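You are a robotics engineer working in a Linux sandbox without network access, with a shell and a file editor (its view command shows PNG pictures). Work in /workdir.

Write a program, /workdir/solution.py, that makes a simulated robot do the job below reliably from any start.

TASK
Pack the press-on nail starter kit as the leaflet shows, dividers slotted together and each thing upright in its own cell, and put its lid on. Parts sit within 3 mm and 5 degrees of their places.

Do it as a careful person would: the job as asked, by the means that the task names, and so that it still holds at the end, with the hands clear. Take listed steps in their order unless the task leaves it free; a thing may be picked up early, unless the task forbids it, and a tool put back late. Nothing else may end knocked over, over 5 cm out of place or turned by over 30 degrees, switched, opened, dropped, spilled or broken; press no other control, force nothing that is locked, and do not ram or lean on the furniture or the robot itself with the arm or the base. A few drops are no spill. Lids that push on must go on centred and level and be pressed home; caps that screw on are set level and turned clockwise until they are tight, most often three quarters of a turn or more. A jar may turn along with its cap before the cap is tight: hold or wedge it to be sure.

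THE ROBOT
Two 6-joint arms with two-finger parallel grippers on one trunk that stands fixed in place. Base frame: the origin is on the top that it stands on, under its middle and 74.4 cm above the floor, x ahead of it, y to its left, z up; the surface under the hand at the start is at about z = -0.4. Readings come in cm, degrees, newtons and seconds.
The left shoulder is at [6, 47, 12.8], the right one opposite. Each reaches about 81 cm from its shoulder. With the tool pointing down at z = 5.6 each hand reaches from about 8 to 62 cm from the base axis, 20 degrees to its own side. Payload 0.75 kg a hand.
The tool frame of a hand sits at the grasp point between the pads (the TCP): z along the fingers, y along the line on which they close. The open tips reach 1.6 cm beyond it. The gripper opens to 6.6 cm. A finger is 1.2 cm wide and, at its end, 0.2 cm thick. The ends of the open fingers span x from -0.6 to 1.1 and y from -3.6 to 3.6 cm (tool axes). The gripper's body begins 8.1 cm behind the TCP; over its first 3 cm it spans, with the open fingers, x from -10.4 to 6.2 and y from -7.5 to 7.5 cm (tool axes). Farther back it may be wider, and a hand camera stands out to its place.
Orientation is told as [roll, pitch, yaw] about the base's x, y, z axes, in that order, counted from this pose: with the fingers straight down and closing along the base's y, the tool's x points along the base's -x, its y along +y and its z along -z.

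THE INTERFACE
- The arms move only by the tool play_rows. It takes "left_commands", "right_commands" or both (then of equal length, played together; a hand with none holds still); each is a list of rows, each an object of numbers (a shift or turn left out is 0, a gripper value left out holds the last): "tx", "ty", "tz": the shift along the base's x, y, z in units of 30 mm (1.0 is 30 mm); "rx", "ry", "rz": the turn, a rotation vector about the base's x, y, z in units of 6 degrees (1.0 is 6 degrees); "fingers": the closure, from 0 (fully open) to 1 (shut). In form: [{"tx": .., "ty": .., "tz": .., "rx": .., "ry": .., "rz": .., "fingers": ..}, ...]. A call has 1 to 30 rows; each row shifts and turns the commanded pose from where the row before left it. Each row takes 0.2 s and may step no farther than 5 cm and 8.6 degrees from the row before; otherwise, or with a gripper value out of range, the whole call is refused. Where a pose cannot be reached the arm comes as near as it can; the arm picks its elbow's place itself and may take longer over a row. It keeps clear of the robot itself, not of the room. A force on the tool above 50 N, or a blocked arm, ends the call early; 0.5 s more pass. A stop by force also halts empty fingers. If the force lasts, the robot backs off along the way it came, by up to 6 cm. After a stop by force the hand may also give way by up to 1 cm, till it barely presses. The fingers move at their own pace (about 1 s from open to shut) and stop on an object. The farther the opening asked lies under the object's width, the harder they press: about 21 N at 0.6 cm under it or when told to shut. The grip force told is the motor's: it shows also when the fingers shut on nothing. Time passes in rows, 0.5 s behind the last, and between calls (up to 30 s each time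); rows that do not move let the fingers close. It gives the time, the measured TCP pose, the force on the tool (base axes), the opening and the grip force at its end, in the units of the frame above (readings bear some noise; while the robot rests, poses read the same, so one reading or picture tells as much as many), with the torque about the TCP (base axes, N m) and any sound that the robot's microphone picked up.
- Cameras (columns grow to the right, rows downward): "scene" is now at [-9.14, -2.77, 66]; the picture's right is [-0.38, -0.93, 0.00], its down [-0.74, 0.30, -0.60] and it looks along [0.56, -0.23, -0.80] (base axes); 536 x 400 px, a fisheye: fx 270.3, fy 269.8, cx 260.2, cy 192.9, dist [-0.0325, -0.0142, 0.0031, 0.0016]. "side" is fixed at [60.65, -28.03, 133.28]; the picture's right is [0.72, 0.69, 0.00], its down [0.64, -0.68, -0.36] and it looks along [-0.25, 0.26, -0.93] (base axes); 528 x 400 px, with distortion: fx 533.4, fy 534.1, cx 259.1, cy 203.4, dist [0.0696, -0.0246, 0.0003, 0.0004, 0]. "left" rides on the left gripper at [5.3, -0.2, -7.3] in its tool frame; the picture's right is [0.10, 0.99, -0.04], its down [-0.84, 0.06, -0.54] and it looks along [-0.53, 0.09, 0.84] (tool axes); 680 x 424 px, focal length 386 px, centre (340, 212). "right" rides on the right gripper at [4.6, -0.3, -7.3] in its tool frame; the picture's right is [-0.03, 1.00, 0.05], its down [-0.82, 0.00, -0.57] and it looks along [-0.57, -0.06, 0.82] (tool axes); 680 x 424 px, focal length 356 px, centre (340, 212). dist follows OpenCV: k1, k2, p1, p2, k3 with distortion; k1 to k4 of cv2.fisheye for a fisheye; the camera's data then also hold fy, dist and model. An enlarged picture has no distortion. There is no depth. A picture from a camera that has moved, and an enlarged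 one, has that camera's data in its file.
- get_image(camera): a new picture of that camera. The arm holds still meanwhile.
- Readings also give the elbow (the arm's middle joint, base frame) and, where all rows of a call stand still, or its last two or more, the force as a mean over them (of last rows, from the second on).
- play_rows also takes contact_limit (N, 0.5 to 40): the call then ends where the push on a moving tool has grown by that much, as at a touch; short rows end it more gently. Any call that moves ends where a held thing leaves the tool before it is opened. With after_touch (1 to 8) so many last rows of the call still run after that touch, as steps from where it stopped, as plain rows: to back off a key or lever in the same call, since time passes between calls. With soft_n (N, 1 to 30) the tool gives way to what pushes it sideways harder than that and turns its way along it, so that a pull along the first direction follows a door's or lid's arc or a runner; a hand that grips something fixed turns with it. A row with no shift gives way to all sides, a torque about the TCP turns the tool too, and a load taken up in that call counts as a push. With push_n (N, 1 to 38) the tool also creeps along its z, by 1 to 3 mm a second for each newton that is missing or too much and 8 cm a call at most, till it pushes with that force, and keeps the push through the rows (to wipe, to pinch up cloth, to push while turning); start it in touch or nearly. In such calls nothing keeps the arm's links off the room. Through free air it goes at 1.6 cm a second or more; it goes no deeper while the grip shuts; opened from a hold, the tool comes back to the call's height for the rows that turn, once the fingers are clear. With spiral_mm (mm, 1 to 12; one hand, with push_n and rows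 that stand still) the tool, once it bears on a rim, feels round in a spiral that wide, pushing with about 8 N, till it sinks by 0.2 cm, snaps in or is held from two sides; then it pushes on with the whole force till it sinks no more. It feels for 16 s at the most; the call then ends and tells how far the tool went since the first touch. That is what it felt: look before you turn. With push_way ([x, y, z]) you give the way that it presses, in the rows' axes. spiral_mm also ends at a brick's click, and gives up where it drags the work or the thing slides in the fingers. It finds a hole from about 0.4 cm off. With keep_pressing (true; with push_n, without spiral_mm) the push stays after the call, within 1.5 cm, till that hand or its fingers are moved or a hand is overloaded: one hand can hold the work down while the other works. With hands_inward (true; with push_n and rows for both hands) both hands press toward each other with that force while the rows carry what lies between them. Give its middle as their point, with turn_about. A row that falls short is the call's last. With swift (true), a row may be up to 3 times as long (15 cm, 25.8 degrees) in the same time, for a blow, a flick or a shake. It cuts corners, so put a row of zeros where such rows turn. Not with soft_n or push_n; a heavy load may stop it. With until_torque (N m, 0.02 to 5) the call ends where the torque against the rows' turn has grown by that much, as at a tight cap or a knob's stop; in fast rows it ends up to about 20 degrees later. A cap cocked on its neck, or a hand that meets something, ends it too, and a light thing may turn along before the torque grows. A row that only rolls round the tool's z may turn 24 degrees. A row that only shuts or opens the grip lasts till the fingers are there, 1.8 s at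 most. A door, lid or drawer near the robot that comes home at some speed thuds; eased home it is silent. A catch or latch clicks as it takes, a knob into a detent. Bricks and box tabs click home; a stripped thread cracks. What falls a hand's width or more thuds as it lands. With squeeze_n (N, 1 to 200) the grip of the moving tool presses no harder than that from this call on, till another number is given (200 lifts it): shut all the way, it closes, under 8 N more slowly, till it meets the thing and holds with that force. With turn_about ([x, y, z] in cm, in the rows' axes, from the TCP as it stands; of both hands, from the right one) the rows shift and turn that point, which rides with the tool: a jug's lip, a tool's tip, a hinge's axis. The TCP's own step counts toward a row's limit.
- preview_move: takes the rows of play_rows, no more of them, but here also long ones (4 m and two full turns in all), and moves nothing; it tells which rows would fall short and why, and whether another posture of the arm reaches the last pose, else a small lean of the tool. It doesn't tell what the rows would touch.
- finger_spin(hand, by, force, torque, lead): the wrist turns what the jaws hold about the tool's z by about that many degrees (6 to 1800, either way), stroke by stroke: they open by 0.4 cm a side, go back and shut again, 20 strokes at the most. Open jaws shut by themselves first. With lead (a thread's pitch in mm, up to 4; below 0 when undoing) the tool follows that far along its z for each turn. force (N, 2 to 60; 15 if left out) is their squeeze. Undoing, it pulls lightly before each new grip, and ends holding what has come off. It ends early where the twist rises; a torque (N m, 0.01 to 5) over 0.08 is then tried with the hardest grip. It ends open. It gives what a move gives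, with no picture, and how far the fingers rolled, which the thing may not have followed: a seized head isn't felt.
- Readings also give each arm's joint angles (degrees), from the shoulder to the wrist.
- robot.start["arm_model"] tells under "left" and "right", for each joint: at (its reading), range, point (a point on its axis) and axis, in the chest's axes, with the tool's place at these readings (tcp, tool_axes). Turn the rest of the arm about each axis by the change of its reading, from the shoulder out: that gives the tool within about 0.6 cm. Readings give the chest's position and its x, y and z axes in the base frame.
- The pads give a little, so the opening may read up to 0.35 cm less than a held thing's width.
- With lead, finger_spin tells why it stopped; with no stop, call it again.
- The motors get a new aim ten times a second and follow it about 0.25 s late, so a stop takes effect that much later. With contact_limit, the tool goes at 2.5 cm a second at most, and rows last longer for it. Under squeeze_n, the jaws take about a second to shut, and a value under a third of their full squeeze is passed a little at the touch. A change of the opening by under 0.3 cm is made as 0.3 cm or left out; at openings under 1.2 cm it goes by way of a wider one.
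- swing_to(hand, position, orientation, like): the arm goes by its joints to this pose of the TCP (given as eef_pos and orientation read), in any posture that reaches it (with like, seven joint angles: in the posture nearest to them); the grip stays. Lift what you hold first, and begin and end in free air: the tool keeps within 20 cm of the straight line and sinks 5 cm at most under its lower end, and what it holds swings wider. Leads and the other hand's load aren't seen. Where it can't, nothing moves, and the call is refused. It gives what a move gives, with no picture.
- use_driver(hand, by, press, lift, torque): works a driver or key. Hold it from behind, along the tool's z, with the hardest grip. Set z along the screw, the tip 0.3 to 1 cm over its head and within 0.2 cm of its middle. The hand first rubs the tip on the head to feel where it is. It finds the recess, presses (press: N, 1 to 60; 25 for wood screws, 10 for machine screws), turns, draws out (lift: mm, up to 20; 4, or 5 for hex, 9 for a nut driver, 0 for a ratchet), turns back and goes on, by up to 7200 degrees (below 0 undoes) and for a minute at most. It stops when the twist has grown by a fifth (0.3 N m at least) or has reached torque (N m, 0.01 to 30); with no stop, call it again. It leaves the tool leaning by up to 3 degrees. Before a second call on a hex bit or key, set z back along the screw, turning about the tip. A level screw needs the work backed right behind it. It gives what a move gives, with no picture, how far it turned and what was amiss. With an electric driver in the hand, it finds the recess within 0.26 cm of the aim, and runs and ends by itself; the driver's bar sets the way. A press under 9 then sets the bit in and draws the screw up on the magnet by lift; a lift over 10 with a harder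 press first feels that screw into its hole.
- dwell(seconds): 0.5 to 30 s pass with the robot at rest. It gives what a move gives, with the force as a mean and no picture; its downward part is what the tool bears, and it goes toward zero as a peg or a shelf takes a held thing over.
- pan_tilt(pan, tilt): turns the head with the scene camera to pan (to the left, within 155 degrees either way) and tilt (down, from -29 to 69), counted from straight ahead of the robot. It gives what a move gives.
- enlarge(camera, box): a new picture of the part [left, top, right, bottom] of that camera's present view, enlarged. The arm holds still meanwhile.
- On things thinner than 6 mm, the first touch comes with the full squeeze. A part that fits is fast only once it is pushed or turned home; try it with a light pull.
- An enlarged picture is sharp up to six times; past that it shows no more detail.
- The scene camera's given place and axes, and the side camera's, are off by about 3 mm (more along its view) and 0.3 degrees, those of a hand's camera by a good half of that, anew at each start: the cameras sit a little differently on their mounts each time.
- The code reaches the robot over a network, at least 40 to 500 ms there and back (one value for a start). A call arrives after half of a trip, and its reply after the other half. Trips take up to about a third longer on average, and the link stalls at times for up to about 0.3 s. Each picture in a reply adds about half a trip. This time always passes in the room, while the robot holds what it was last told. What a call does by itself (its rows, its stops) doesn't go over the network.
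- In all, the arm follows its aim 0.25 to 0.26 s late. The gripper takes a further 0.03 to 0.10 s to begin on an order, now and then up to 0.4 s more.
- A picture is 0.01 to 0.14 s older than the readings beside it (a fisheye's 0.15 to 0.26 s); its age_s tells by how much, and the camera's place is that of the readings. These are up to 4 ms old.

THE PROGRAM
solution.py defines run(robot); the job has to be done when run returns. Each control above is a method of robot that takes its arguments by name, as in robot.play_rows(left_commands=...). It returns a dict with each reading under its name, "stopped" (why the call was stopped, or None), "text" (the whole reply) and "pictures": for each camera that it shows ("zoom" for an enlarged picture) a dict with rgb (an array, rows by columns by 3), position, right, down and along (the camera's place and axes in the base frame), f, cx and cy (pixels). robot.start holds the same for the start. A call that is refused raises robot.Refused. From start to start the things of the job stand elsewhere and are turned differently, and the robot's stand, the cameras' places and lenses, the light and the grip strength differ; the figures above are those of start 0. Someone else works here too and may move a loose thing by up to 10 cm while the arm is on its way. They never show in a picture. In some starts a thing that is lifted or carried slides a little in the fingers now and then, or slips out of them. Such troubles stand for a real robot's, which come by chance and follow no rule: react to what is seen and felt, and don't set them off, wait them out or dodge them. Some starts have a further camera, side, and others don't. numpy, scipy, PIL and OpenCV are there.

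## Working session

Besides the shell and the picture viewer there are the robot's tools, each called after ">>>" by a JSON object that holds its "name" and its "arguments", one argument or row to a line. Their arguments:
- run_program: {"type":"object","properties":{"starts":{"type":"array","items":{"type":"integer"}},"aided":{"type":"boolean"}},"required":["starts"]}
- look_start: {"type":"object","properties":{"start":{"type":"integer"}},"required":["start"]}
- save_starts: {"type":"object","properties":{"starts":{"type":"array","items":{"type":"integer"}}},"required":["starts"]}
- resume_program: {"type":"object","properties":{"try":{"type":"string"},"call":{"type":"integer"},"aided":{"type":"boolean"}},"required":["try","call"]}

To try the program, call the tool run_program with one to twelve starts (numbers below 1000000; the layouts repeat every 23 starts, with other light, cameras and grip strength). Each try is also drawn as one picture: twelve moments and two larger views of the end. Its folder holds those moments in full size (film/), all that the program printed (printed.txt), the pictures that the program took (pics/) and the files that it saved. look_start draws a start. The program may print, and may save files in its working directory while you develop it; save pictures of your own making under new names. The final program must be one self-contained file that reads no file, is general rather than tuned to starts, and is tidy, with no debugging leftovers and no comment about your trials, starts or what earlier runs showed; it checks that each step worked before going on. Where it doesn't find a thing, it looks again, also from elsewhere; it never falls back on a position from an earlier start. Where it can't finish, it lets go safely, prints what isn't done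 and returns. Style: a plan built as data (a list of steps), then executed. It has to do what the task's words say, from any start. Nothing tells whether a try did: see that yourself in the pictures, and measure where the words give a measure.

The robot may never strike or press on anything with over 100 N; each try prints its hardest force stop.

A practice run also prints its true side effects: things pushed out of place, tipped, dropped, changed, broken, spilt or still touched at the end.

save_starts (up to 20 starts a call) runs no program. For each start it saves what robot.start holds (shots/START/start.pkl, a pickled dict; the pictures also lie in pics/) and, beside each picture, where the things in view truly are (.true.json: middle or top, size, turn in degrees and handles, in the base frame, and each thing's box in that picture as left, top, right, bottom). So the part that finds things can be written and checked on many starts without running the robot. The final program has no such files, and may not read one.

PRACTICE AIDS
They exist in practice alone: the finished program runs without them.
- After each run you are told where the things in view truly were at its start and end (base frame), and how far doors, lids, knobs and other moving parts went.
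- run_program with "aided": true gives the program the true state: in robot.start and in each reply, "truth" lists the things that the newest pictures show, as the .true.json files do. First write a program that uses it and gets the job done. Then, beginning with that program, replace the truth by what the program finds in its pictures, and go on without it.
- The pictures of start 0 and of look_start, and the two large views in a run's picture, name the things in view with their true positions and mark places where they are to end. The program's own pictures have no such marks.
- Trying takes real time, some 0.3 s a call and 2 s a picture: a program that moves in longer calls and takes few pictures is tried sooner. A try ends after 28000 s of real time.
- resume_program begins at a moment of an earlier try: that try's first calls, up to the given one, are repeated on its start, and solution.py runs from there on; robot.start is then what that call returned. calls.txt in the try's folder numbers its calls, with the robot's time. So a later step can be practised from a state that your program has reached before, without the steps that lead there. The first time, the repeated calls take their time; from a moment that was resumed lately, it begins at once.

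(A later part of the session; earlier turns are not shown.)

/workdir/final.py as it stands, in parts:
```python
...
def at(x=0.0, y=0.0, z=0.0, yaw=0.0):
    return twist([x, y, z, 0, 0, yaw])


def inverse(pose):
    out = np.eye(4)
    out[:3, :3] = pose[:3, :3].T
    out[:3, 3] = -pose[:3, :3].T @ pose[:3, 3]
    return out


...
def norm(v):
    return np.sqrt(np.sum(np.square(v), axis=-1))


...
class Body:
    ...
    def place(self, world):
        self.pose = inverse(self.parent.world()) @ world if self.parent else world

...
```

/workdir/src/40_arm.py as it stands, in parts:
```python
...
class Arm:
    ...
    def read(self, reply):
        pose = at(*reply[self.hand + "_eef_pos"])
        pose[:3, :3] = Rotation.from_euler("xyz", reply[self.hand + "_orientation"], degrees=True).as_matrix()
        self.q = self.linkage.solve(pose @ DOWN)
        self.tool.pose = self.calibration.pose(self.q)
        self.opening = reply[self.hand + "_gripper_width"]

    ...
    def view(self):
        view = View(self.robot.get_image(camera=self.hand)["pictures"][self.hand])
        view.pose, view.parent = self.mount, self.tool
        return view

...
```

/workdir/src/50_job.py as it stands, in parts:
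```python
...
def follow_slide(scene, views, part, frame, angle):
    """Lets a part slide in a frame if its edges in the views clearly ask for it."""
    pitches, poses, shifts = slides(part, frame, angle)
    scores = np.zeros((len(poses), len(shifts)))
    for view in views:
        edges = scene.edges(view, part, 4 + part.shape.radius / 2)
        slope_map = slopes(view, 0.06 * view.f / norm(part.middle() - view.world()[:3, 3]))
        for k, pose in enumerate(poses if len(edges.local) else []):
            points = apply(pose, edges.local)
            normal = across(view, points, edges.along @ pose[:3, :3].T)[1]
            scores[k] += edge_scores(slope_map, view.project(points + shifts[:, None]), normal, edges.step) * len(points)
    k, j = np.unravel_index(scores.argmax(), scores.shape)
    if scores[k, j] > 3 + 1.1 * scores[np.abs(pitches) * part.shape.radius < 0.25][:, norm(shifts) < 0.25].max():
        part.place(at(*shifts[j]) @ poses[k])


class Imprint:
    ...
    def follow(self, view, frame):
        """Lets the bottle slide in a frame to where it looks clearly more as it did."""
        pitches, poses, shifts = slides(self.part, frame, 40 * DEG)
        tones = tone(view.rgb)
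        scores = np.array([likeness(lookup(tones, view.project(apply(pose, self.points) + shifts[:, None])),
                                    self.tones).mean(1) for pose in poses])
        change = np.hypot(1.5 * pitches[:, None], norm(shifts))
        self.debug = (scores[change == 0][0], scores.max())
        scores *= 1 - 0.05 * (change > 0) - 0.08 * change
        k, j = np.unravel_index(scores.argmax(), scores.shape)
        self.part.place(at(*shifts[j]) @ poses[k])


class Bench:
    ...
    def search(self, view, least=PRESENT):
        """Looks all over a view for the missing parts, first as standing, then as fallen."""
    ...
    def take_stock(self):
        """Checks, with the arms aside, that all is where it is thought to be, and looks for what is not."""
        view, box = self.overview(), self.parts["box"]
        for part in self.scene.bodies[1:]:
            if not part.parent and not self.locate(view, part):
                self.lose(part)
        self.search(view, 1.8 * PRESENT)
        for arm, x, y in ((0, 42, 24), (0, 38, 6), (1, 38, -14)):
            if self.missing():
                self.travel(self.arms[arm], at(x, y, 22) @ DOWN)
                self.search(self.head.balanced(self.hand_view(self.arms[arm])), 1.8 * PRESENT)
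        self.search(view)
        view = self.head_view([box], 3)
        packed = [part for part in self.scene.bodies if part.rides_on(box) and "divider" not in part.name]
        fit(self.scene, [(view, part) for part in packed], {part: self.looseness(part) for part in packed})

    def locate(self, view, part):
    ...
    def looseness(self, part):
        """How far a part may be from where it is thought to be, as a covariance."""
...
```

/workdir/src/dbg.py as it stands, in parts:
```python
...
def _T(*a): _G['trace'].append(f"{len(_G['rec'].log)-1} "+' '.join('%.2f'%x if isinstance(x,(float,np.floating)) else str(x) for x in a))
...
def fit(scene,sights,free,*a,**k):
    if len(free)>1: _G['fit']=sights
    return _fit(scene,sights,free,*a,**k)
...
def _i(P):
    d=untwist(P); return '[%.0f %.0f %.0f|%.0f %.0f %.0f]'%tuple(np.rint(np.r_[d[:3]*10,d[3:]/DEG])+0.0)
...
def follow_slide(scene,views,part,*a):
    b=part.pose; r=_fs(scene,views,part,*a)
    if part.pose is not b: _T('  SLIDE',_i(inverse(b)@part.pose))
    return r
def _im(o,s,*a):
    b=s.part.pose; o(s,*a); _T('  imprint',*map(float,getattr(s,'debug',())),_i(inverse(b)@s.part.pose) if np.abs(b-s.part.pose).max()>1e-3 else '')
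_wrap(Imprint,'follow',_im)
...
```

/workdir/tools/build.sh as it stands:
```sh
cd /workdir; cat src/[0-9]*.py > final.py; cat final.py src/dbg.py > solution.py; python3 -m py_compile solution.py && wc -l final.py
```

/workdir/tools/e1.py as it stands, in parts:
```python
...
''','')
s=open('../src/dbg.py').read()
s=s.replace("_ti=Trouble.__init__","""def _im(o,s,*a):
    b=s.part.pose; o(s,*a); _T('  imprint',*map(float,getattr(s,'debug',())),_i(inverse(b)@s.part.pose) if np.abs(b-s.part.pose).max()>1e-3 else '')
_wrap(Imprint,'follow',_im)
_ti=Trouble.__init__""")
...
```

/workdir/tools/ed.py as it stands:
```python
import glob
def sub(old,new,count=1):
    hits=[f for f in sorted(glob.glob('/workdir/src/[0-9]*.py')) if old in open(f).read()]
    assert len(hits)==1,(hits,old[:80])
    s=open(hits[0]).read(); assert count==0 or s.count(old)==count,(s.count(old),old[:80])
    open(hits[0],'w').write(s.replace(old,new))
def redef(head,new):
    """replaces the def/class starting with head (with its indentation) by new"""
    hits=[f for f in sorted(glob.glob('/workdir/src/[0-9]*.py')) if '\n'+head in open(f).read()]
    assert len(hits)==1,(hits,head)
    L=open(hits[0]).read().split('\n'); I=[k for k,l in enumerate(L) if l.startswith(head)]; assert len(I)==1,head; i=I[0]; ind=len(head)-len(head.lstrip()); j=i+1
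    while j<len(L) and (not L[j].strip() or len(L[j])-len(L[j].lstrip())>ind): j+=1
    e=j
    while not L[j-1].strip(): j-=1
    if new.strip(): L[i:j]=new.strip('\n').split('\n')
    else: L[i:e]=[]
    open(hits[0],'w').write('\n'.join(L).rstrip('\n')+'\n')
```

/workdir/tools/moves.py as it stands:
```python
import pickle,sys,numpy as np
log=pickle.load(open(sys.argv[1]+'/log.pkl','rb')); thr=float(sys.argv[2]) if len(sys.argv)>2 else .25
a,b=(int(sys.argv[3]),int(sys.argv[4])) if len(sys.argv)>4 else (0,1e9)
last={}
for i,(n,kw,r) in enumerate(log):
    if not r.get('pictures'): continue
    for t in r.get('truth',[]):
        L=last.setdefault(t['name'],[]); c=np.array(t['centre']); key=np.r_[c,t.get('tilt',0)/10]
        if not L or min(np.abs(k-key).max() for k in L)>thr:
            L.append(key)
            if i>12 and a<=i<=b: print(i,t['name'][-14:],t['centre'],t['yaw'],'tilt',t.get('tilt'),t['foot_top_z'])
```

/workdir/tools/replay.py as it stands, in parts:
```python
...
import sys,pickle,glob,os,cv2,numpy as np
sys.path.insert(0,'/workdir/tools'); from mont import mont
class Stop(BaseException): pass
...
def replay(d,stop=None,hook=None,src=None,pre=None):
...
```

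View /workdir/runs/014_start2/film.png

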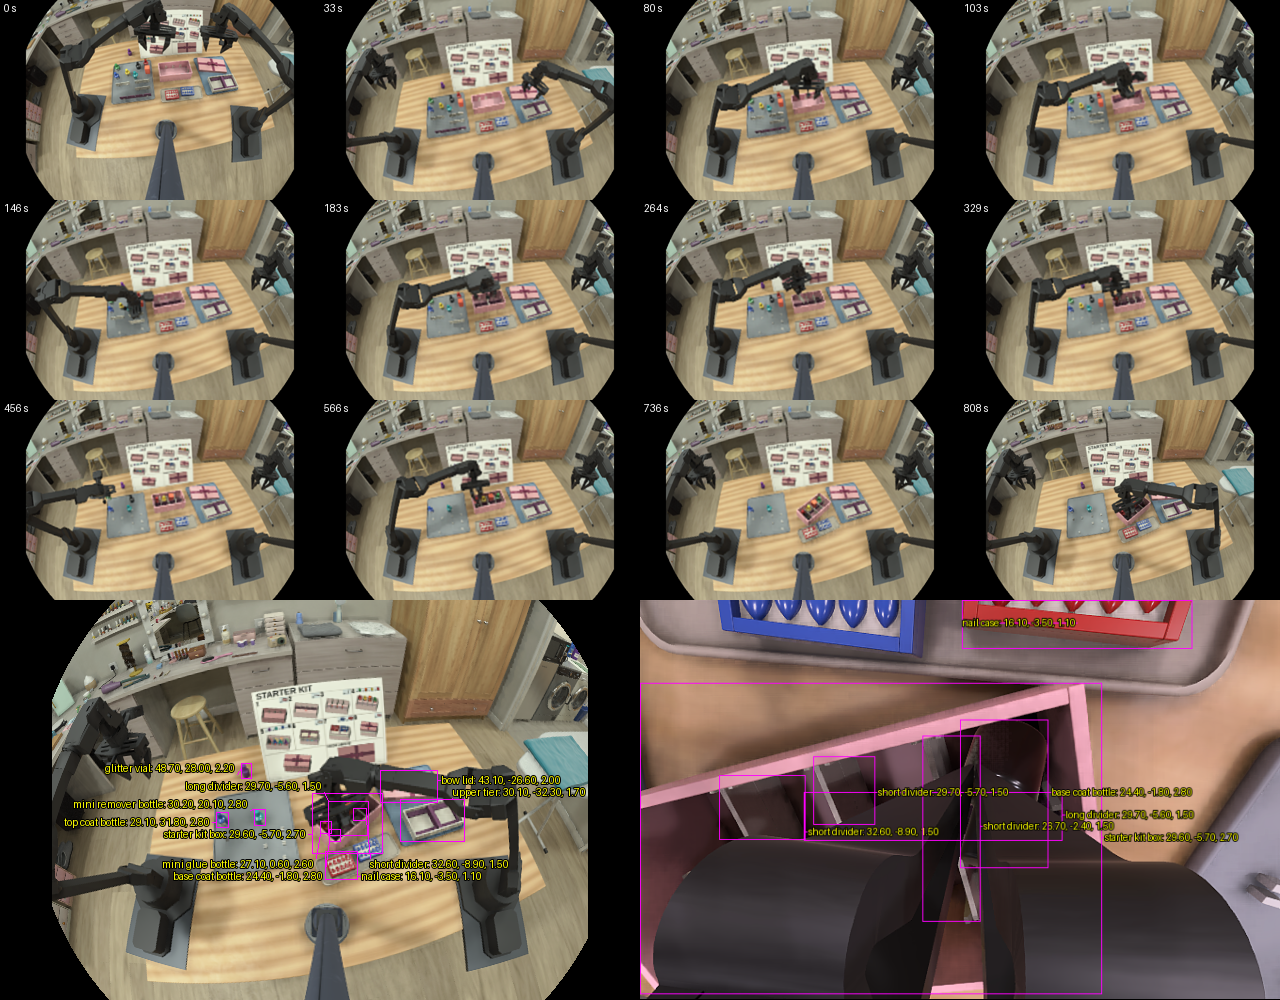

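```bash
cd /workdir && cat > tools/held.py <<'EOF'
"""collects held-bottle samples from runs into cache/held_*.pkl"""
import sys,pickle,os; sys.path.insert(0,'/workdir/tools')
from replay import *
os.makedirs('/workdir/cache',exist_ok=True)
for d in sys.argv[1:]:
    out=[]
    def pre(G):
        I=G['Imprint']; oi,of=I.__init__,I.follow
        def rec(kind,view,part):
            out.append(dict(kind=kind,i=len(G['_G']['rec'].log)-1,name=part.name,scale=part.scale,rgb=view.rgb.astype('f2'),clear=view.clear.astype('u1'),f=view.f,centre=view.centre,mount=view.pose,pose=part.pose,tool=view.parent.pose))
        def ni(s,scene,view,part,*a): rec('imprint',view,part); oi(s,scene,view,part,*a)
        def nf(s,view,*a): rec('follow',view,s.part); of(s,view,*a)
        I.__init__,I.follow=ni,nf
    try: replay(d,None,None,None,pre)
    except Exception as e: print(repr(e))
    pickle.dump(out,open('/workdir/cache/held_'+os.path.basename(d)+'.pkl','wb')); print(d,len(out))
EOF
(python3 tools/held.py runs/014_start2 & python3 tools/held.py runs/014_start7; wait); grep -v "look\|align" runs/014_start7/trace.txt | awk '/STEP glue/{f=1} f' | cut -c1-200
```

```text
trouble the fingers did not get the base coat
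runs/014_start2 49
trouble the box is not in sight
runs/014_start7 18
201 STEP glue
201 pick left 0.60 tilt 0 (41 19 yaw -1 bend 80) (37 10 yaw -4 bend 71)
209   grip 1.18
213   imprint 0.67 0.67 
216   imprint 0.64 0.64 
220   imprint 0.64 0.64 
224   imprint 0.71 0.71 
231   imprint 0.56 0.56 
232   letgo
237 STEP oil
237 pick left 0.00 tilt 0 (37 31 yaw -0 bend 104) (37 6 yaw -4 bend 60)
245   grip 1.37
249   imprint 0.96 0.96 
252   imprint 0.67 0.67 
256   imprint 0.72 0.72 
260   imprint 0.64 0.65 
265   imprint 0.62 0.62 
266   letgo
271 STEP buffer block
271 pick left 0.38 tilt 12 (36 19 yaw -1 bend 97) (36 2 yaw -4 bend 58)
279   grip 2.54
298   letgo
303 STEP lotion
303 pick left 2.05 tilt 24 (43 37 yaw 14 bend 113) (36 -2 yaw -49 bend 66)
313   grip 1.56
317   imprint 0.79 0.79 
320   imprint 0.38 0.38 
324   imprint 0.36 0.36 
329   imprint 0.29 0.30 
333   imprint 0.17 0.22 [21 0 -5|0 -40 0]
337 TROUBLE the box is not where it was
355 STOCK missing ['box'] moved [('box', [41.4, 2.2, 4.4], -0.0), ('long divider', [41.6, 3.4, 4.4], 0.0), ('buffer block', [43.6, 2.1, 6.7], 0.0), ('glue', [35.0, 2.9, 6.6], 0.0), ('oil', [39.3, 2.5,
355 STEP lotion
355 TROUBLE the box is not in sight
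373 STOCK missing ['box'] moved [] glu[1 0 0|0 0 0]p0 oil[1 0 0|0 0 0]p0 buf[1 1 0|0 0 0]p0 lot[-261 152 -384|-86 -21 4]p0
373 STEP lotion
373 TROUBLE the box is not in sight
391 STOCK missing ['box'] moved [] glu[1 0 0|0 0 0]p0 oil[1 0 0|0 0 0]p0 buf[1 1 0|0 0 0]p0 lot[-262 152 -385|-86 -21 4]p0
391 STEP lotion
391 TROUBLE the box is not in sight
409 STOCK missing ['box'] moved [] glu[1 0 0|0 0 0]p0 oil[1 0 0|0 0 0]p0 buf[1 1 0|0 0 0]p0 lot[-261 152 -385|-86 -21 4]p0
409 STEP lotion
409 TROUBLE the box is not in sight
409 CRASH 
```

```bash
cd /workdir && awk '/STEP short divider 3/{f=1} f' runs/014_start3/trace.txt | cut -c1-250 | head -50; python3 tools/moves.py runs/014_start3 0.3 170 330 | head -50
```

```text
275 STEP short divider 3
275 pick left 0.10 tilt 0 (30 17 yaw 72 bend 99) (23 3 yaw -1 bend 75)
278  look  sho 84/59 p32 
283   grip 0.14
286  look  sho 59/49 
289  look  box 60/62 p48 sho 22/- rel[-2 4 71|1 0 21]T[-2 3 71|1]
294  look  box 65/60 p45 sho 47/- rel[-1 0 40|0 0 0]T[-1 -1 41|0]
298  look  box 67/59 p43 sho 45/- rel[0 0 23|0 0 0]T[0 0 22|0]
302   SLIDE [9 0 6|0 -15 0]
302  look  box 69/57 p43 sho[-2 0 -1|0 -15 0] 12/- rel[8 0 13|0 -15 0]T[0 -1 7|0]
305 TROUBLE the box is not where it was
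305  look  box  p11 sho  rel[1 1 23|0 0 0]T[0 -1 19|15]
324 STOCK missing ['box'] moved [('box', [27.5, -1.2, 4.2], 0.0), ('red case', [16.2, 2.7, 0.9], 1.0), ('blue case', [16.4, -9.7, 0.9], 1.0), ('long divider', [26.3, -1.3, 4.2], -0.0), ('short divider 1', [26.3, -1.3, 4.2], -0.0), ('short divider 2',
324 CRASH _assert_stacked_square:264 < inv:663 < fit:458 < fit:1710 < take_stock:1386 < _ts:1739 < <lambda>:1706 < recover:1640LinAlgError('Last 2 dimensions of the array must be square')
178 short divider [13.4, 11.2, 2.4] -121.0 tilt 5 [0.6, 4.2]
182 short divider [13.4, 11.2, 1.2] -121.0 tilt 1 [-0.3, 2.8]
216 short divider [13.6, 11.2, 5.4] -120.0 tilt 0 [3.9, 6.8]
219 short divider [24.6, -0.9, 9.0] -161.0 tilt 0 [7.5, 10.6]
224 short divider [24.7, -1.0, 5.5] 179.0 tilt 0 [4.0, 7.1]
228 short divider [24.7, -1.1, 3.8] 179.0 tilt 0 [2.2, 5.3]
232 short divider [24.7, -1.1, 2.3] 179.0 tilt 1 [0.8, 3.9]
250 short divider [25.1, 17.3, 6.0] -93.0 tilt 0 [4.5, 7.5]
253 short divider [24.7, -5.3, 9.3] 159.0 tilt 0 [7.8, 10.8]
259 short divider [24.6, -5.5, 5.7] 179.0 tilt 0 [4.2, 7.2]
263 short divider [24.7, -5.5, 3.8] 179.0 tilt 0 [2.3, 5.3]
268 short divider [24.7, -5.5, 2.2] 179.0 tilt 0 [0.7, 3.7]
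274 short divider [24.8, -5.6, 1.5] 179.0 tilt 0 [0.0, 3.0]
285 short divider [30.3, 18.8, 6.2] 73.0 tilt 0 [4.7, 7.7]
288 short divider [24.7, 3.4, 8.6] 20.0 tilt 1 [7.1, 10.1]
293 short divider [24.8, 3.0, 5.6] -1.0 tilt 0 [4.1, 7.1]
297 short divider [25.0, 3.1, 3.8] -1.0 tilt 0 [2.3, 5.3]
301 short divider [25.0, 3.0, 2.2] -1.0 tilt 0 [0.7, 3.7]
304 tarter kit box [24.4, -1.1, 3.6] -91.0 tilt 12 [-0.3, 7.5]
304 long divider [24.2, -1.1, 2.4] -91.0 tilt 12 [0.9, 3.9]
304 short divider [24.1, -5.4, 2.4] 179.0 tilt 12 [0.1, 4.7]
304 short divider [24.2, -1.1, 2.4] 178.0 tilt 12 [0.1, 4.7]
304 short divider [24.5, 3.2, 3.4] -1.0 tilt 15 [0.9, 5.9]
304 nail case [16.3, 3.0, 1.1] -90.0 tilt 0 [0.2, 2.0]
309 tarter kit box [23.6, -0.8, 3.9] -87.0 tilt 16 [-0.3, 8.1]
309 long divider [23.3, -0.8, 2.7] -87.0 tilt 16 [1.2, 4.1]
309 short divider [23.5, -5.1, 2.7] -177.0 tilt 16 [0.1, 5.2]
309 short divider [23.3, -0.8, 2.7] -177.0 tilt 16 [0.1, 5.2]
317 short divider [43.8, 24.4, 20.8] 1.0 tilt 0 [19.3, 22.3]
319 short divider [39.6, 6.2, 20.8] 0.0 tilt 2 [19.2, 22.5]
323 short divider [27.6, 45.5, 27.0] 0.0 tilt 2 [25.4, 28.6]
```

```bash
cd /workdir && awk '/STEP short divider 3/{exit} /STEP long/{f=1} f' runs/014_start3/trace.txt | cut -c1-200 ; python3 tools/replay.py runs/014_start3 298,302 0.9
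```

```text
44 STEP long divider
44 pick left 0.27 tilt 0 (21 24 yaw 86 bend 124) (31 2 yaw 85 bend 62)
47  look  lon 75/84 p69 
52   grip 0.14
55  look  lon 56/68 
58  look  box 49/59 p50 lon 63/61 rel[0 3 76|0 0 -14]T[0 3 76|0]
63  look  box 52/64 p54 lon[0 0 -2|0 0 0] 76/55 rel[0 0 38|0 1 0]T[0 0 36|0]
67  look  box 48/58 p47 lon 76/56 rel[0 0 20|0 0 0]T[0 0 20|0]
68   letgo
73  look  box 60/60 p47 lon 61/70 rel[0 0 0|0 0 0]T[1 0 0|0]
83 STOCK missing [] moved [] lon[0 0 0|0 0 0]p0
83 STEP short divider 1
83 pick left 0.12 tilt 0 (30 26 yaw 86 bend 114) (29 -1 yaw -5 bend 55)
86  look  sho 82/69 p62 
91   grip 0.13
94  look  sho 49/59 
97  look  box 69/64 p51 sho 31/35 rel[2 1 75|0 0 -20]T[2 1 76|0]
103  look  box 66/62 p49 sho 36/- rel[1 0 43|-1 0 0]T[0 0 44|0]
108  look  box 58/66 p53 sho 53/- rel[0 0 22|0 0 0]T[1 0 22|0]
112   SLIDE [8 0 14|0 2 0]
112  look  box 58/68 sho[-9 0 -15|0 2 0] 22/- rel[8 0 22|0 2 0]T[1 0 8|0]
117  look  box[1 -7 0|0 0 0] 52/63 sho 17/- rel[8 0 16|-1 0 0]T[0 0 2|2]
120  look  box[-1 -6 0|0 0 0] 32/68 sho 13/- rel[8 -1 23|0 0 0]T[0 0 8|2]
124  look  box[1 -6 0|0 0 0] 58/66 sho 11/- rel[8 0 16|-1 0 0]T[0 0 1|2]
127  look  box[0 -7 0|0 0 0] 61/73 sho 16/- rel[8 0 23|0 0 0]T[0 0 8|1]
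131  look  box[1 -7 0|0 0 0] 56/64 sho 13/- rel[8 0 16|-1 0 0]T[0 0 1|1]
134  look  box[0 -5 0|0 0 1] 52/69 sho 13/- rel[8 0 24|0 0 -1]T[-1 0 9|1]
140  look  box[2 -8 1|0 0 2] 42/52 sho 14/- rel[8 -1 15|-1 -1 -2]T[0 0 1|1]
143  look  box[0 -5 3|0 0 0] 37/36 sho 15/- rel[8 0 19|0 0 0]T[0 0 9|1]
147 TROUBLE the hand camera does not show the box
147  look  box 3/6 sho 15/- rel[0 -2 11|0 0 0]T[0 0 0|0]
158 STOCK missing [] moved [('box', [24.8, -1.4, 2.6], 1.0), ('red case', [16.7, 2.7, 0.9], 1.0), ('blue case', [16.8, -9.7, 0.9], 1.0), ('long divider', [24.8, -1.4, 1.4], 1.0), ('short divider 1', [
158 STEP short divider 1
162  look  sho 0/- 
173   align 11 [-1 -1 5|-1 1 0]
176   SLIDE [-17 0 -15|0 -6 0]
176  look  sho[19 0 18|0 -6 0] 13/6 
179  look  sho 25/28 
183  look  sho 15/15 
184   letgo
189  look  sho 67/0 
189 STEP short divider 1
189 pick left 0.08 tilt 0 (12 8 yaw 60 bend 98) (23 -1 yaw -1 bend 62)
192 TROUBLE the short divider 1 is not where it was
192  look  sho  p22 
204 STOCK missing [] moved [('short divider 1', [13.5, 10.8, 1.0], 1.0)] sho[-116 119 -3|0 0 61]p29
204 STEP short divider 1
204 pick left 0.08 tilt 0 (13 9 yaw 60 bend 100) (23 -1 yaw -1 bend 62)
208  look  sho 76/47 p22 
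214   grip 0.11
217  look  sho 25/26 
220  look  box 64/61 p51 sho 23/65 rel[-2 2 75|0 0 20]T[-2 2 75|0]
225  look  box 70/56 p45 sho 61/- rel[0 1 40|0 0 0]T[-1 1 40|0]
229  look  box 62/55 sho -/- rel[-1 0 22|0 0 0]T[-1 0 23|0]
233  look  box 54/48 sho -/- rel[-1 1 8|0 1 0]T[0 0 8|1]
234   letgo
239  look  box 67/59 p46 sho 67/81 rel[0 0 0|0 0 0]T[1 0 0|0]
239 STEP short divider 2
239 pick left 1.13 tilt 0 (25 15 yaw 87 bend 102) (23 -6 yaw -1 bend 45)
242  look  sho 88/46 
248   grip 0.11
251  look  sho 49/36 
254  look  box 61/61 p49 sho 25/- rel[1 0 78|0 0 -20]T[0 2 78|0]
260  look  box 60/57 p46 sho 56/- rel[-1 -1 42|0 0 0]T[-1 0 42|0]
264  look  box 53/52 p40 sho 79/- rel[-1 0 23|0 0 0]T[0 0 22|0]
269  look  box 70/47 sho -/- rel[-1 1 8|0 0 0]T[0 0 7|0]
270   letgo
275  look  box 66/59 p45 sho 67/38 rel[0 0 0|1 0 0]T[1 -1 0|0]
written
```

View /workdir/pics/m.png

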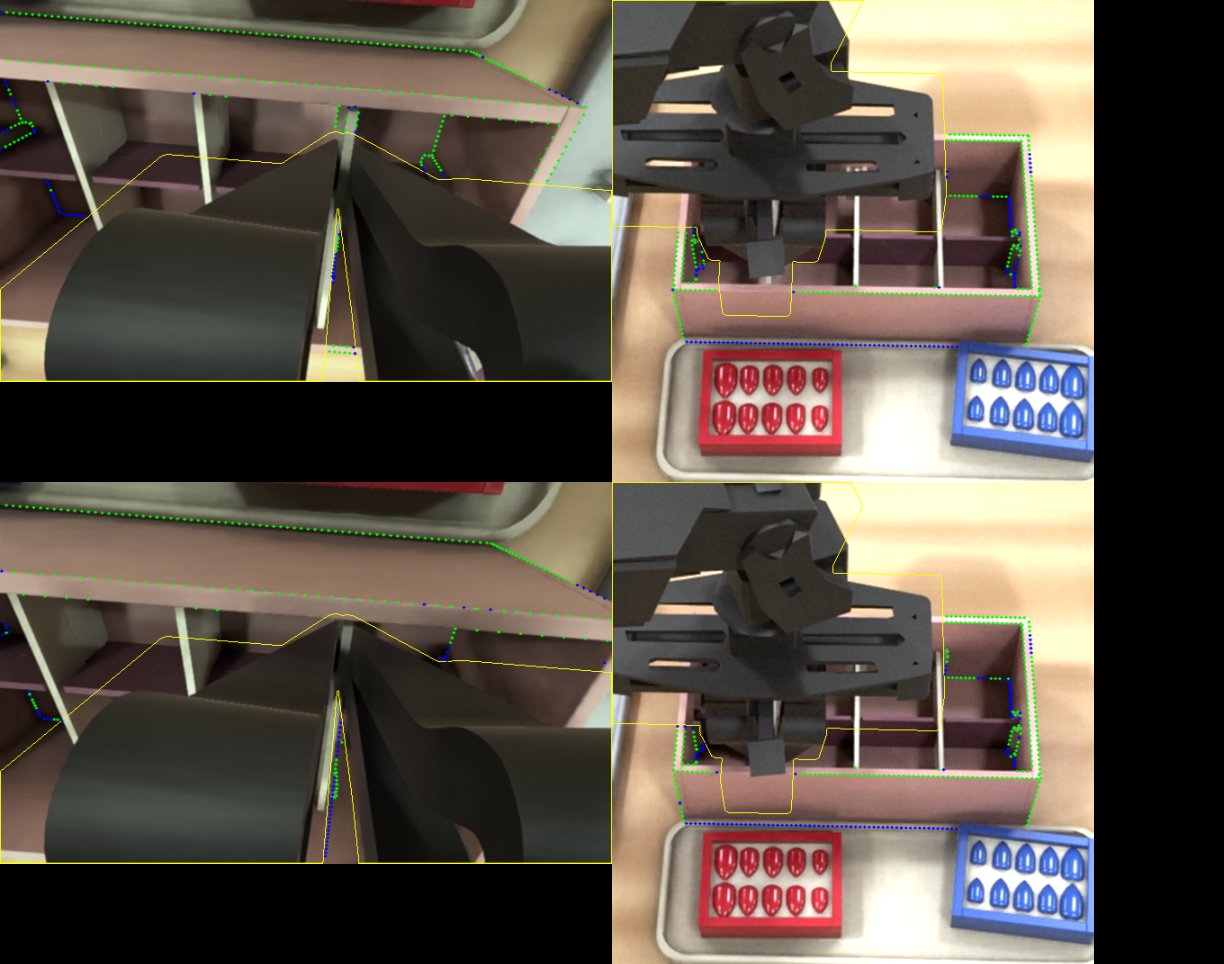

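```bash
cd /workdir/tools && cat > e2.py <<'EOF'
from ed import *
sub('''        self.part.place(at(*shifts[j]) @ poses[k])
''','')
sub('''    scores = np.zeros((len(poses), len(shifts)))
    for view in views:
        edges = scene.edges(view, part, 4 + part.shape.radius / 2)
''','''    scores, count = np.zeros((len(poses), len(shifts))), 0
    for view in views:
        edges = scene.edges(view, part, 4 + part.shape.radius / 2)
        count += len(edges.local)
''')
sub('''    if scores[k, j] > 3 + 1.1 * scores[np.abs(pitches) * part.shape.radius < 0.25][:, norm(shifts) < 0.25].max():
        part.place(at(*shifts[j]) @ poses[k])
''','''    in_place = scores[np.abs(pitches) * part.shape.radius < 0.25][:, norm(shifts) < 0.25].max()
    scene.debug = (in_place, scores[k, j], count)
    if scores[k, j] > max(5 + 1.3 * in_place, 8 + 0.2 * count):
        part.place(at(*shifts[j]) @ poses[k])
''')
sub('''        fit(self.scene, [(view, part) for part in packed], {part: self.looseness(part) for part in packed})
''','''        for part in packed:
            fit(self.scene, [(view, part)], {part: self.looseness(part)})
''')
s=open('../src/dbg.py').read()
s=s.replace("""    if part.pose is not b: _T('  SLIDE',_i(inverse(b)@part.pose))""","""    d=getattr(scene,'debug',(1,0,0))
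    if part.pose is not b or d[1]>3+1.1*d[0]: _T('  SLIDE','%.0f>%.0f/%d'%d,_i(inverse(b)@part.pose) if part.pose is not b else 'no')""")
s=s.replace("""o(s,*a); _T('  imprint',*map(float,getattr(s,'debug',())),_i(inverse(b)@s.part.pose) if np.abs(b-s.part.pose).max()>1e-3 else '')""","""o(s,*a)
    if np.abs(b-s.part.pose).max()>1e-3: _T('  imprint',*map(float,getattr(s,'debug',())),_i(inverse(b)@s.part.pose))""")
open('../src/dbg.py','w').write(s)
EOF
python3 e2.py && sh build.sh
cat > /workdir/tools/brief.py <<'EOF'
"""one line per step of a trace, with what is unusual"""
import sys,re
for d in sys.argv[1:]:
    print('==',d); out=''; last=''
    for l in open(d+'/trace.txt'):
        l=l.rstrip(); n,_,t=l.partition(' '); t=t.strip()
        if t.startswith('STEP'):
            out+=last+f'\n{n} {t[5:8]}{t[-1] if t[-1].isdigit() else ""}'; last=''
        elif t.startswith('pick'):
            w=t.split(); out+=f' {w[1][0].upper()}{w[4]}'+(f' c{float(w[2]):.0f}' if float(w[2])>5 else '')
        elif t.startswith('look'):
            m=re.search(r'rel\[(\S+) (\S+) (\S+)\|(\S+) (\S+) (\S+)\](T\[(\S+) (\S+) (\S+)\|(\S+)\])?',t)
            if m:
                r=[float(x) for x in m.groups()[:6]]
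                last=' ='+m.group(0)[3:] if max(map(abs,r))>1 or (m.group(7) and max(abs(float(x)) for x in m.groups()[7:])>1) else ''
                if m.group(7):
                    T=[float(x) for x in m.groups()[7:]]
                    if max(abs(a-b) for a,b in zip(r[:3],T))>2.5 or abs((r[3]**2+r[4]**2)**.5-T[3])>3: out+=f' !{n}'+m.group(0)[3:]
            b=re.search(r'box\[(\S+) (\S+) (\S+)\|(\S+) (\S+) (\S+)\]',t)
            if b and out and max(abs(float(x)) for x in b.groups()[:2])>2.5: out+=f' {n}box({b.group(1)},{b.group(2)})'
        elif t.startswith('STOCK'):
            if not t.startswith('STOCK missing [] moved []'): out+=f' <{n} {t[6:150]}>'
        elif t.startswith(('SLIDE','imprint','TROUBLE','CRASH','STOPPED','SOUND')): out+=f' <{n} {t[:200]}>'
    L=(out+last).strip().split('\n'); print(' | '.join(x if len(x)<60 else '\n'+x[:520]+'\n' for x in L).replace('\n | \n','\n'))
EOF
```

```text
1678 final.py
```

>>> {"name": "run_program", "arguments": {
  "starts": [2,3,7],
  "aided": true
}}

```text
start 2: the program ran to its end; ended at 1017 s after 727 calls; force stops 0; side effects: none; picture: runs/015_start2/film.png
truly, at the start (base frame, cm): starter kit box middle [34.3, -2.4, 2.7], turned -77.0 degrees; long divider middle [16.8, 17.9, 1.7], turned 102.0 degrees; short divider middle [22.1, 14.6, 1.7], turned 102.0 degrees; upper tier middle [30.1, -32.3, 1.7], turned 106.0 degrees; short divider middle [24.1, 26.7, 1.7], turned -78.0 degrees; short divider middle [26.5, 15.5, 1.7], turned 102.0 degrees; bow lid middle [43.1, -26.6, 2.0], turned -86.0 degrees; mini glue bottle middle [39.3, 15.3, 2.8], turned -78.0 degrees; mini oil bottle middle [31.6, 25.3, 2.8], turned -73.0 degrees; mini buffer block middle [33.9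, 13.5, 2.8], turned -84.0 degrees; mini lotion bottle middle [35.5, 33.2, 2.8], turned -78.0 degrees; base coat bottle middle [37.0, 19.7, 2.8], turned 137.0 degrees; top coat bottle middle [29.1, 31.8, 2.8], turned -78.0 degrees; mini remover bottle middle [30.2, 20.1, 2.8], turned -7.0 degrees; glitter vial middle [48.7, 28.0, 2.2], turned 113.0 degrees; nail case middle [19.6, -1.7, 1.1], turned 101.0 degrees
truly, at the end (base frame, cm): starter kit box middle [34.7, -2.3, 2.7], turned -78.0 degrees; long divider middle [34.7, -2.3, 1.5], turned 102.0 degrees; short divider middle [35.6, -6.6, 1.5], turned 12.0 degrees; upper tier middle [34.7, -2.2, 6.9], turned 102.0 degrees; short divider middle [33.8, 2.0, 1.5], turned -168.0 degrees; short divider middle [34.8, -2.3, 1.5], turned -168.0 degrees; bow lid middle [34.6, -2.3, 8.5], turned -78.0 degrees; mini glue bottle middle [35.6, 4.5, 2.6], turned -67.0 degrees; mini oil bottle middle [36.5, 0.2, 2.6], turned -91.0 degrees; mini buffer block middle [37.4, -3.9, 2.6], turned -78.0 degrees; mini lotion bottle middle [38.3, -8.5, 2.6], turned -157.0 degrees; base coat bottle middle [31.1, 3.6, 2.6], turned 148.0 degrees; top coat bottle middle [32.2, -0.5, 2.6], turned -21.0 degrees; mini remover bottle middle [33.2, -4.9, 2.6], turned 65.0 degrees; glitter vial middle [34.0, -9.3, 2.6], turned 142.0 degrees; nail case middle [33.9, 2.0, 7.1], turned -77.0 degrees
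wall 1231 cpu 112

start 3: the program ran to its end; ended at 877 s after 768 calls; force stops 0; side effects: none; picture: runs/015_start3/film.png
truly, at the start (base frame, cm): starter kit box middle [30.6, -0.8, 2.7], turned -94.0 degrees; long divider middle [21.1, 21.7, 1.7], turned -94.0 degrees; short divider middle [25.2, 17.3, 1.7], turned -94.0 degrees; upper tier middle [36.6, -29.0, 1.7], turned 93.0 degrees; short divider middle [30.3, 28.1, 1.7], turned -94.0 degrees; short divider middle [30.3, 18.8, 1.7], turned 72.0 degrees; bow lid middle [23.9, -30.8, 2.0], turned 87.0 degrees; mini glue bottle middle [41.6, 13.4, 2.8], turned -94.0 degrees; mini oil bottle middle [37.9, 19.6, 2.8], turned 179.0 degrees; mini buffer block middle [34.2, 24.1, 2.8], turned 98.0 degrees; mini lotion bottle middle [42.7, 31.2, 2.8], turned -94.0 degrees; base coat bottle middle [51.1, 23.2, 2.2], turned 44.0 degrees; top coat bottle middle [36.4, 31.6, 2.8], turned -94.0 degrees; mini remover bottle middle [42.3, 25.3, 2.8], turned -94.0 degrees; glitter vial middle [36.5, 13.5, 2.8], turned -51.0 degrees; nail case middle [18.1, 3.0, 1.1], turned -87.0 degrees
truly, at the end (base frame, cm): starter kit box middle [32.0, -0.7, 2.7], turned -92.0 degrees; long divider middle [32.0, -0.7, 1.5], turned -92.0 degrees; short divider middle [31.9, -5.0, 1.5], turned -2.0 degrees; upper tier middle [32.0, -0.8, 6.8], turned 87.0 degrees; short divider middle [32.1, -0.8, 1.5], turned 178.0 degrees; short divider middle [32.2, 3.5, 1.5], turned -2.0 degrees; bow lid middle [31.9, -0.8, 8.4], turned 87.0 degrees; mini glue bottle middle [34.6, 5.5, 2.6], turned -97.0 degrees; mini oil bottle middle [34.3, 1.3, 2.6], turned 177.0 degrees; mini buffer block middle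 [34.0, -3.0, 2.6], turned 87.0 degrees; mini lotion bottle middle [33.8, -7.3, 2.6], turned -156.0 degrees; base coat bottle middle [30.2, 5.7, 2.6], turned -48.0 degrees; top coat bottle middle [30.0, 1.4, 2.6], turned -96.0 degrees; mini remover bottle middle [29.8, -2.7, 2.6], turned -97.0 degrees; glitter vial middle [29.6, -7.1, 2.6], turned 7.0 degrees; nail case middle [32.3, 3.5, 7.0], turned -93.0 degrees
wall 1146 cpu 131

start 7: the program ran to its end; ended at 1706 s after 1307 calls; force stops 0; side effects: none; picture: runs/015_start7/film.png
truly, at the start (base frame, cm): starter kit box middle [34.1, 4.7, 2.4], turned -93.0 degrees; long divider middle [22.9, 27.4, 1.4], turned 87.0 degrees; short divider middle [27.6, 22.7, 1.4], turned 95.0 degrees; upper tier middle [41.4, -20.9, 1.3], turned 84.0 degrees; short divider middle [31.0, 33.8, 1.4], turned -91.0 degrees; short divider middle [32.2, 22.4, 1.4], turned 84.0 degrees; bow lid middle [26.4, -21.4, 1.7], turned 88.0 degrees; mini glue bottle middle [40.8, 19.8, 2.5], turned -90.0 degrees; mini oil bottle middle [36.9, 31.5, 2.5], turned -91.0 degrees; mini buffer block middle [36.6, 19.4, 2.5], turned 89.0 degrees; mini lotion bottle middle [43.5, 37.4, 2.5], turned -91.0 degrees; base coat bottle middle [43.2, 30.6, 2.5], turned -67.0 degrees; top coat bottle middle [37.1, 37.5, 2.5], turned -91.0 degrees; mini remover bottle middle [38.2, 23.9, 2.5], turned -56.0 degrees; glitter vial middle [53.1, 27.6, 1.9], turned 72.0 degrees; nail case middle [21.4, 10.7, 0.8], turned 92.0 degrees
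truly, at the end (base frame, cm): starter kit box middle [30.2, 12.6, 2.4], turned -88.0 degrees; long divider middle [30.2, 12.6, 1.2], turned 92.0 degrees; short divider middle [30.3, 8.3, 1.2], turned 2.0 degrees; upper tier middle [30.1, 12.7, 6.5], turned 92.0 degrees; short divider middle [30.2, 12.6, 1.2], turned -178.0 degrees; short divider middle [30.1, 16.9, 1.2], turned 2.0 degrees; bow lid middle [46.1, 2.2, 1.1], turned -93.0 degrees; mini glue bottle middle [32.2, 19.0, 2.3], turned -89.0 degrees; mini oil bottle middle [32.4, 14.8, 2.3], turned -90.0 degrees; mini buffer block middle [32.5, 10.5, 2.3], turned 92.0 degrees; mini lotion bottle middle [32.8, 6.0, 2.3], turned -136.0 degrees; base coat bottle middle [27.7, 19.0, 2.3], turned -109.0 degrees; top coat bottle middle [28.0, 14.6, 2.3], turned -91.0 degrees; mini remover bottle middle [28.2, 10.2, 2.3], turned -40.0 degrees; glitter vial middle [28.3, 6.0, 2.3], turned 59.0 degrees; nail case middle [30.1, 16.9, 6.7], turned -88.0 degrees
CRASH Trouble('the hand camera does not show the box')
wall 2440 cpu 306
```

```bash
cd /workdir && python3 tools/brief.py runs/015_start2 runs/015_start3 runs/015_start7
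```

```text
== runs/015_start2
44 lon L0 | 84 sho1 L12 | 123 sho2 R24 | 158 sho3 L0 | 203 glu L0 | 236 oil L12 | 269 buf L0 | 293 buf R0 <322 SLIDE 18>25/62 no> =[1 2 0|0 0 0]T[1 2 0|0] | 328 buf R0 <356 SLIDE 26>32/68 no> | 362 lot L34 =[2 0 0|0 0 0]T[2 0 0|0] | 397 bas L0 | 431 top L12 =[2 1 0|0 0 0]T[2 1 0|0] | 466 top R0 =[0 2 0|0 0 0]T[-1 1 0|0] | 502 rem L24 | 537 gli L34 | 579 upp R0 | 614 red L0 <629 SLIDE 333>396/710 no> | 
647 blu R0 !665[-1 0 37|0 -1 -1]T[-86 1 1|0] !669[1 0 14|0 -1 0]T[-86 1 1|0] !674[0 0 0|0 1 0]T[-86 1 1|0] !680[0 0 0|0 0 1]T[-87 1 1|0] =[0 0 0|0 0 1]T[-87 1 1|0]
689 lid R0 !703[0 1 36|0 0 0]T[-1 -1 39|1] !711[1 0 7|0 0 0]T[0 -1 10|1]

== runs/015_start3
44 lon L0 | 84 sho1 L0 | 118 sho2 L24 | 153 sho3 L0 | 198 glu L0 <231 SLIDE 17>25/95 no> =[2 1 1|0 0 0]T[2 1 0|0] | 231 glu L0 <264 SLIDE 16>23/91 no> =[2 2 0|0 0 0]T[1 3 0|0] | 264 glu L0 =[2 2 0|0 0 0]T[1 1 0|0] | 299 oil L12 | 332 buf L24 =[1 0 0|0 0 -1]T[2 0 0|0] | 366 lot L24 | 401 bas L0 | 434 top L0 | 469 rem L12 =[1 2 0|0 0 0]T[1 1 0|0] | 504 rem R0 | 538 gli L24 | 586 upp R0 | 623 red L0 | 
654 blu R0 !670[-1 -1 36|0 1 0]T[-85 1 0|0] !674[-1 0 14|0 0 0]T[-85 1 0|0] !678[-2 2 8|1 3 0]T[-85 1 0|0] !681[0 0 15|0 -1 0]T[-85 1 0|0] !686[-2 0 3|0 1 0]T[-85 1 0|0] !689[0 1 15|0 0 0]T[-85 1 0|0] !693[1 0 6|0 -2 0]T[-85 2 0|0] !696[1 0 12|0 -1 0]T[-85 2 0|0] !702[-2 1 9|0 2 0]T[-85 2 0|0] !705[-1 -1 14|0 1 0]T[-85 1 0|0] !710[0 0 5|0 -3 0]T[-84 1 0|0] !713[1 -1 12|0 0 0]T[-85 2 1|0] !717[-1 -1 3|0 0 0]T[-86 2 1|0] !723[0 0 0|0 0 -1]T[-85 2 1|0] =[0 0 0|0 0 -1]T[-85 2 1|0]
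 | 733 lid R0 =[0 -1 -2|0 0 0]T[0 -1 0|0]
== runs/015_start7
44 lon L0 | 84 sho1 L0 | 120 sho2 L0 !135[0 2 74|0 0 -20]T[-1 2 73|4] | 155 sho3 L0 | 199 glu L0 | 233 oil L0 | 266 buf L12 | 
299 lot L24 !319[0 2 50|0 0 0]T[1 2 53|0] !323[0 -1 23|0 0 0]T[1 0 26|0] !328[1 0 -1|0 0 0]T[2 0 2|0] =[2 1 0|0 0 0]T[3 0 1|0]
 | 334 lot L24 =[3 1 0|0 0 0]T[3 1 1|0] | 370 lot L24 =[3 2 0|0 0 0]T[3 2 1|0] | 
405 bas L12 !420[2 -1 74|0 0 0]T[0 -4 76|0] !424[0 -2 49|0 0 0]T[-3 -4 51|0] !428[0 -1 22|0 0 0]T[-2 -4 23|0] =[0 -1 0|0 0 0]T[-1 -2 1|0]
 | 440 top L0 | 474 rem L0 =[1 1 0|0 0 0]T[2 1 1|0] | 507 gli L24 | 554 lot L24 =[2 2 0|0 0 0]T[2 2 1|0] | 590 lot L24 =[2 2 0|0 0 0]T[1 2 1|0] | 
634 upp R24 <645 STOPPED stopped in row 9 (right hand): the held thing left the tool; the commanded pose is now the measured one> <645 TROUBLE the right arm stopped: stopped in row 9 (right hand): the held thing left the tool; the commanded pose is now the measured one> <658 missing [] moved [('upper tier', [41.0, -21.5, 1.5], 1.0)] upp[249 80 -54|0 0 -3]p65>
 | 658 upp R24 | 693 red L0 | 
731 blu L0 !746[0 3 43|0 -2 1]T[-86 1 1|0] !753[0 1 17|1 1 0]T[-86 1 1|0] !759[1 0 2|0 -2 0]T[-86 1 1|0] !765[0 1 0|-1 1 0]T[-85 1 2|0] =[0 1 0|-1 1 0]T[-85 1 2|0]
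775 lid R24 <784 TROUBLE the fingers did not get the lid> <798 missing [] moved [('lid', [32.3, -19.7, 1.9], 1.0)] lid[235 -8 -67|0 0 1]p77>
798 lid R24 !815[-1 0 29|1 0 -1]T[87 33 32|0] !822[-4 1 14|-1 0 0]T[88 34 17|1] !825[0 0 18|-1 -1 0]T[93 34 21|1] !828[-1 0 21|0 0 0]T[92 34 24|1] !836[-3 -1 15|0 1 0]T[91 33 18|1] !839[0 -1 23|1 0 0]T[93 31 26|1] !848[-5 3 15|-1 0 1]T[90 36 18|1] !851[1 -1 23|2 0 -1]T[96 31 26|1] !857[-2 3 14|0 1 2]T[93 33 17|2] !860[-2 2 23|0 0 0]T[93 32 27|2] !867[0 0 14|1 2 -1]T[95 31 16|2] !870[-1 1 27|-1 0 1]T[95 30 28|3] !877[-2 1 14|1 2 0]T[95 30 15|2] !880[0 2 27|0 0 0]T[96 30 28|3] <880 TROUBLE the lid does not go in> <89
891 lid !894[0 -2 37|2 1 0]T[96 27 35|3] !900[-4 1 16|0 2 0]T[94 30 14|4] !903[0 1 26|0 0 0]T[96 30 25|4] !907[-2 1 16|0 2 0]T[94 30 15|3] !910[0 1 27|1 2 0]T[97 30 26|4] !916[-3 1 18|0 1 0]T[93 30 17|5] !919[0 1 28|1 0 0]T[97 28 27|5] !926[-2 0 19|0 1 0]T[95 29 18|6] !929[1 1 27|1 0 0]T[97 29 27|6] !937[-1 1 18|0 2 0]T[96 29 18|6] !940[1 1 26|0 0 0]T[98 29 27|6] !950[-1 1 18|1 2 0]T[96 30 18|5] !953[1 0 26|-1 0 0]T[97 30 25|6] <953 TROUBLE the lid does not go in> <964 missing [] moved [('lid', [25.5, -45.0, 26.2],
 | 964 lid | 
979 lid L0 !995[3 2 35|0 -1 0]T[99 31 33|7] <1002 SLIDE 159>316/476 [3 0 0|0 -7 0]> !1002[-3 -1 11|0 7 0]T[96 29 9|6] !1005[1 -1 24|2 1 -1]T[98 27 22|6] <1010 SLIDE 184>309/460 [3 0 0|0 -6 0]> !1010[-1 0 13|0 6 0]T[97 29 11|7] !1013[1 -1 23|1 2 0]T[98 27 20|8] !1016[0 0 25|0 0 0]T[97 28 22|10] <1025 SLIDE 169>282/462 [3 0 0|0 -7 0]> !1025[-3 1 12|0 7 1]T[96 30 9|9] !1028[-2 0 23|0 2 -1]T[97 28 21|9] <1035 SLIDE 168>281/437 [4 0 0|0 -8 0]> !1035[-2 0 13|-1 7 0]T[97 28 10|9] !1038[-1 -1 23|1 2 -1]T[97 27 21|8] <1046 
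1077 lid !1080[-1 -1 27|0 -1 0]T[96 28 24|11] <1090 SLIDE 146>259/428 [5 0 0|0 -9 0]> !1090[-3 1 13|0 8 0]T[98 29 10|10] !1093[0 0 27|2 1 -1]T[98 27 25|11] !1107[2 7 33|1 -3 1]T[100 34 33|13] !1121[2 0 29|2 -1 2]T[100 34 30|12] 1121box(-1,3) !1135[1 4 31|2 -2 0]T[101 34 31|13] !1149[2 1 30|2 -1 -1]T[101 30 29|13] !1163[3 3 31|1 -1 -1]T[100 31 31|14] <1163 TROUBLE the lid does not go in> <1174 missing [] moved [('lid', [26.3, 45.2, 25.9], 0.5)] lid[-404 -103 203|58 -51 74]p0> =[3 3 31|1 -1 -1]T[100 31 31|14]
1174 lid !1177[-4 -4 28|0 0 0]T[93 23 28|15] !1191[2 -2 29|3 -1 -1]T[96 28 32|14] 1191box(-1,3) !1205[1 -2 29|3 -2 -1]T[95 27 34|16] !1219[-1 0 29|3 -3 0]T[94 28 36|18] !1229[-1 3 26|2 -2 1]T[95 31 35|20] !1236[0 3 23|2 -1 0]T[96 31 32|21] !1245[-1 4 22|1 -1 0]T[96 32 32|22] <1245 TROUBLE the lid does not go in> <1256 missing [] moved [('lid', [26.5, 45.0, 25.8], 0.5)] lid[-416 -104 167|63 -62 68]p0> =[-1 4 22|1 -1 0]T[96 32 32|22]
1256 lid !1259[-3 2 20|-1 0 0]T[94 30 30|25] !1269[-1 3 16|1 0 0]T[95 29 28|24] !1272[-1 1 22|0 -1 -1]T[95 25 35|25] !1278[-2 3 14|0 -1 0]T[94 25 28|25] !1281[-2 0 24|-1 -2 -1]T[94 24 41|25] !1287[-1 0 8|0 1 -1]T[95 25 26|24] <1293 TROUBLE the hand camera does not show the box> !1293[0 0 0|0 0 0]T[121 148 -7|180] =[0 0 0|0 0 0]T[121 148 -7|180]
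1304 lid L24 <1307 TROUBLE the hand camera does not show the box> !1307[0 0 -1|1 -1 0]T[120 149 -7|180] <1307 CRASH> =[0 0 -1|1 -1 0]T[120 149 -7|180]
```

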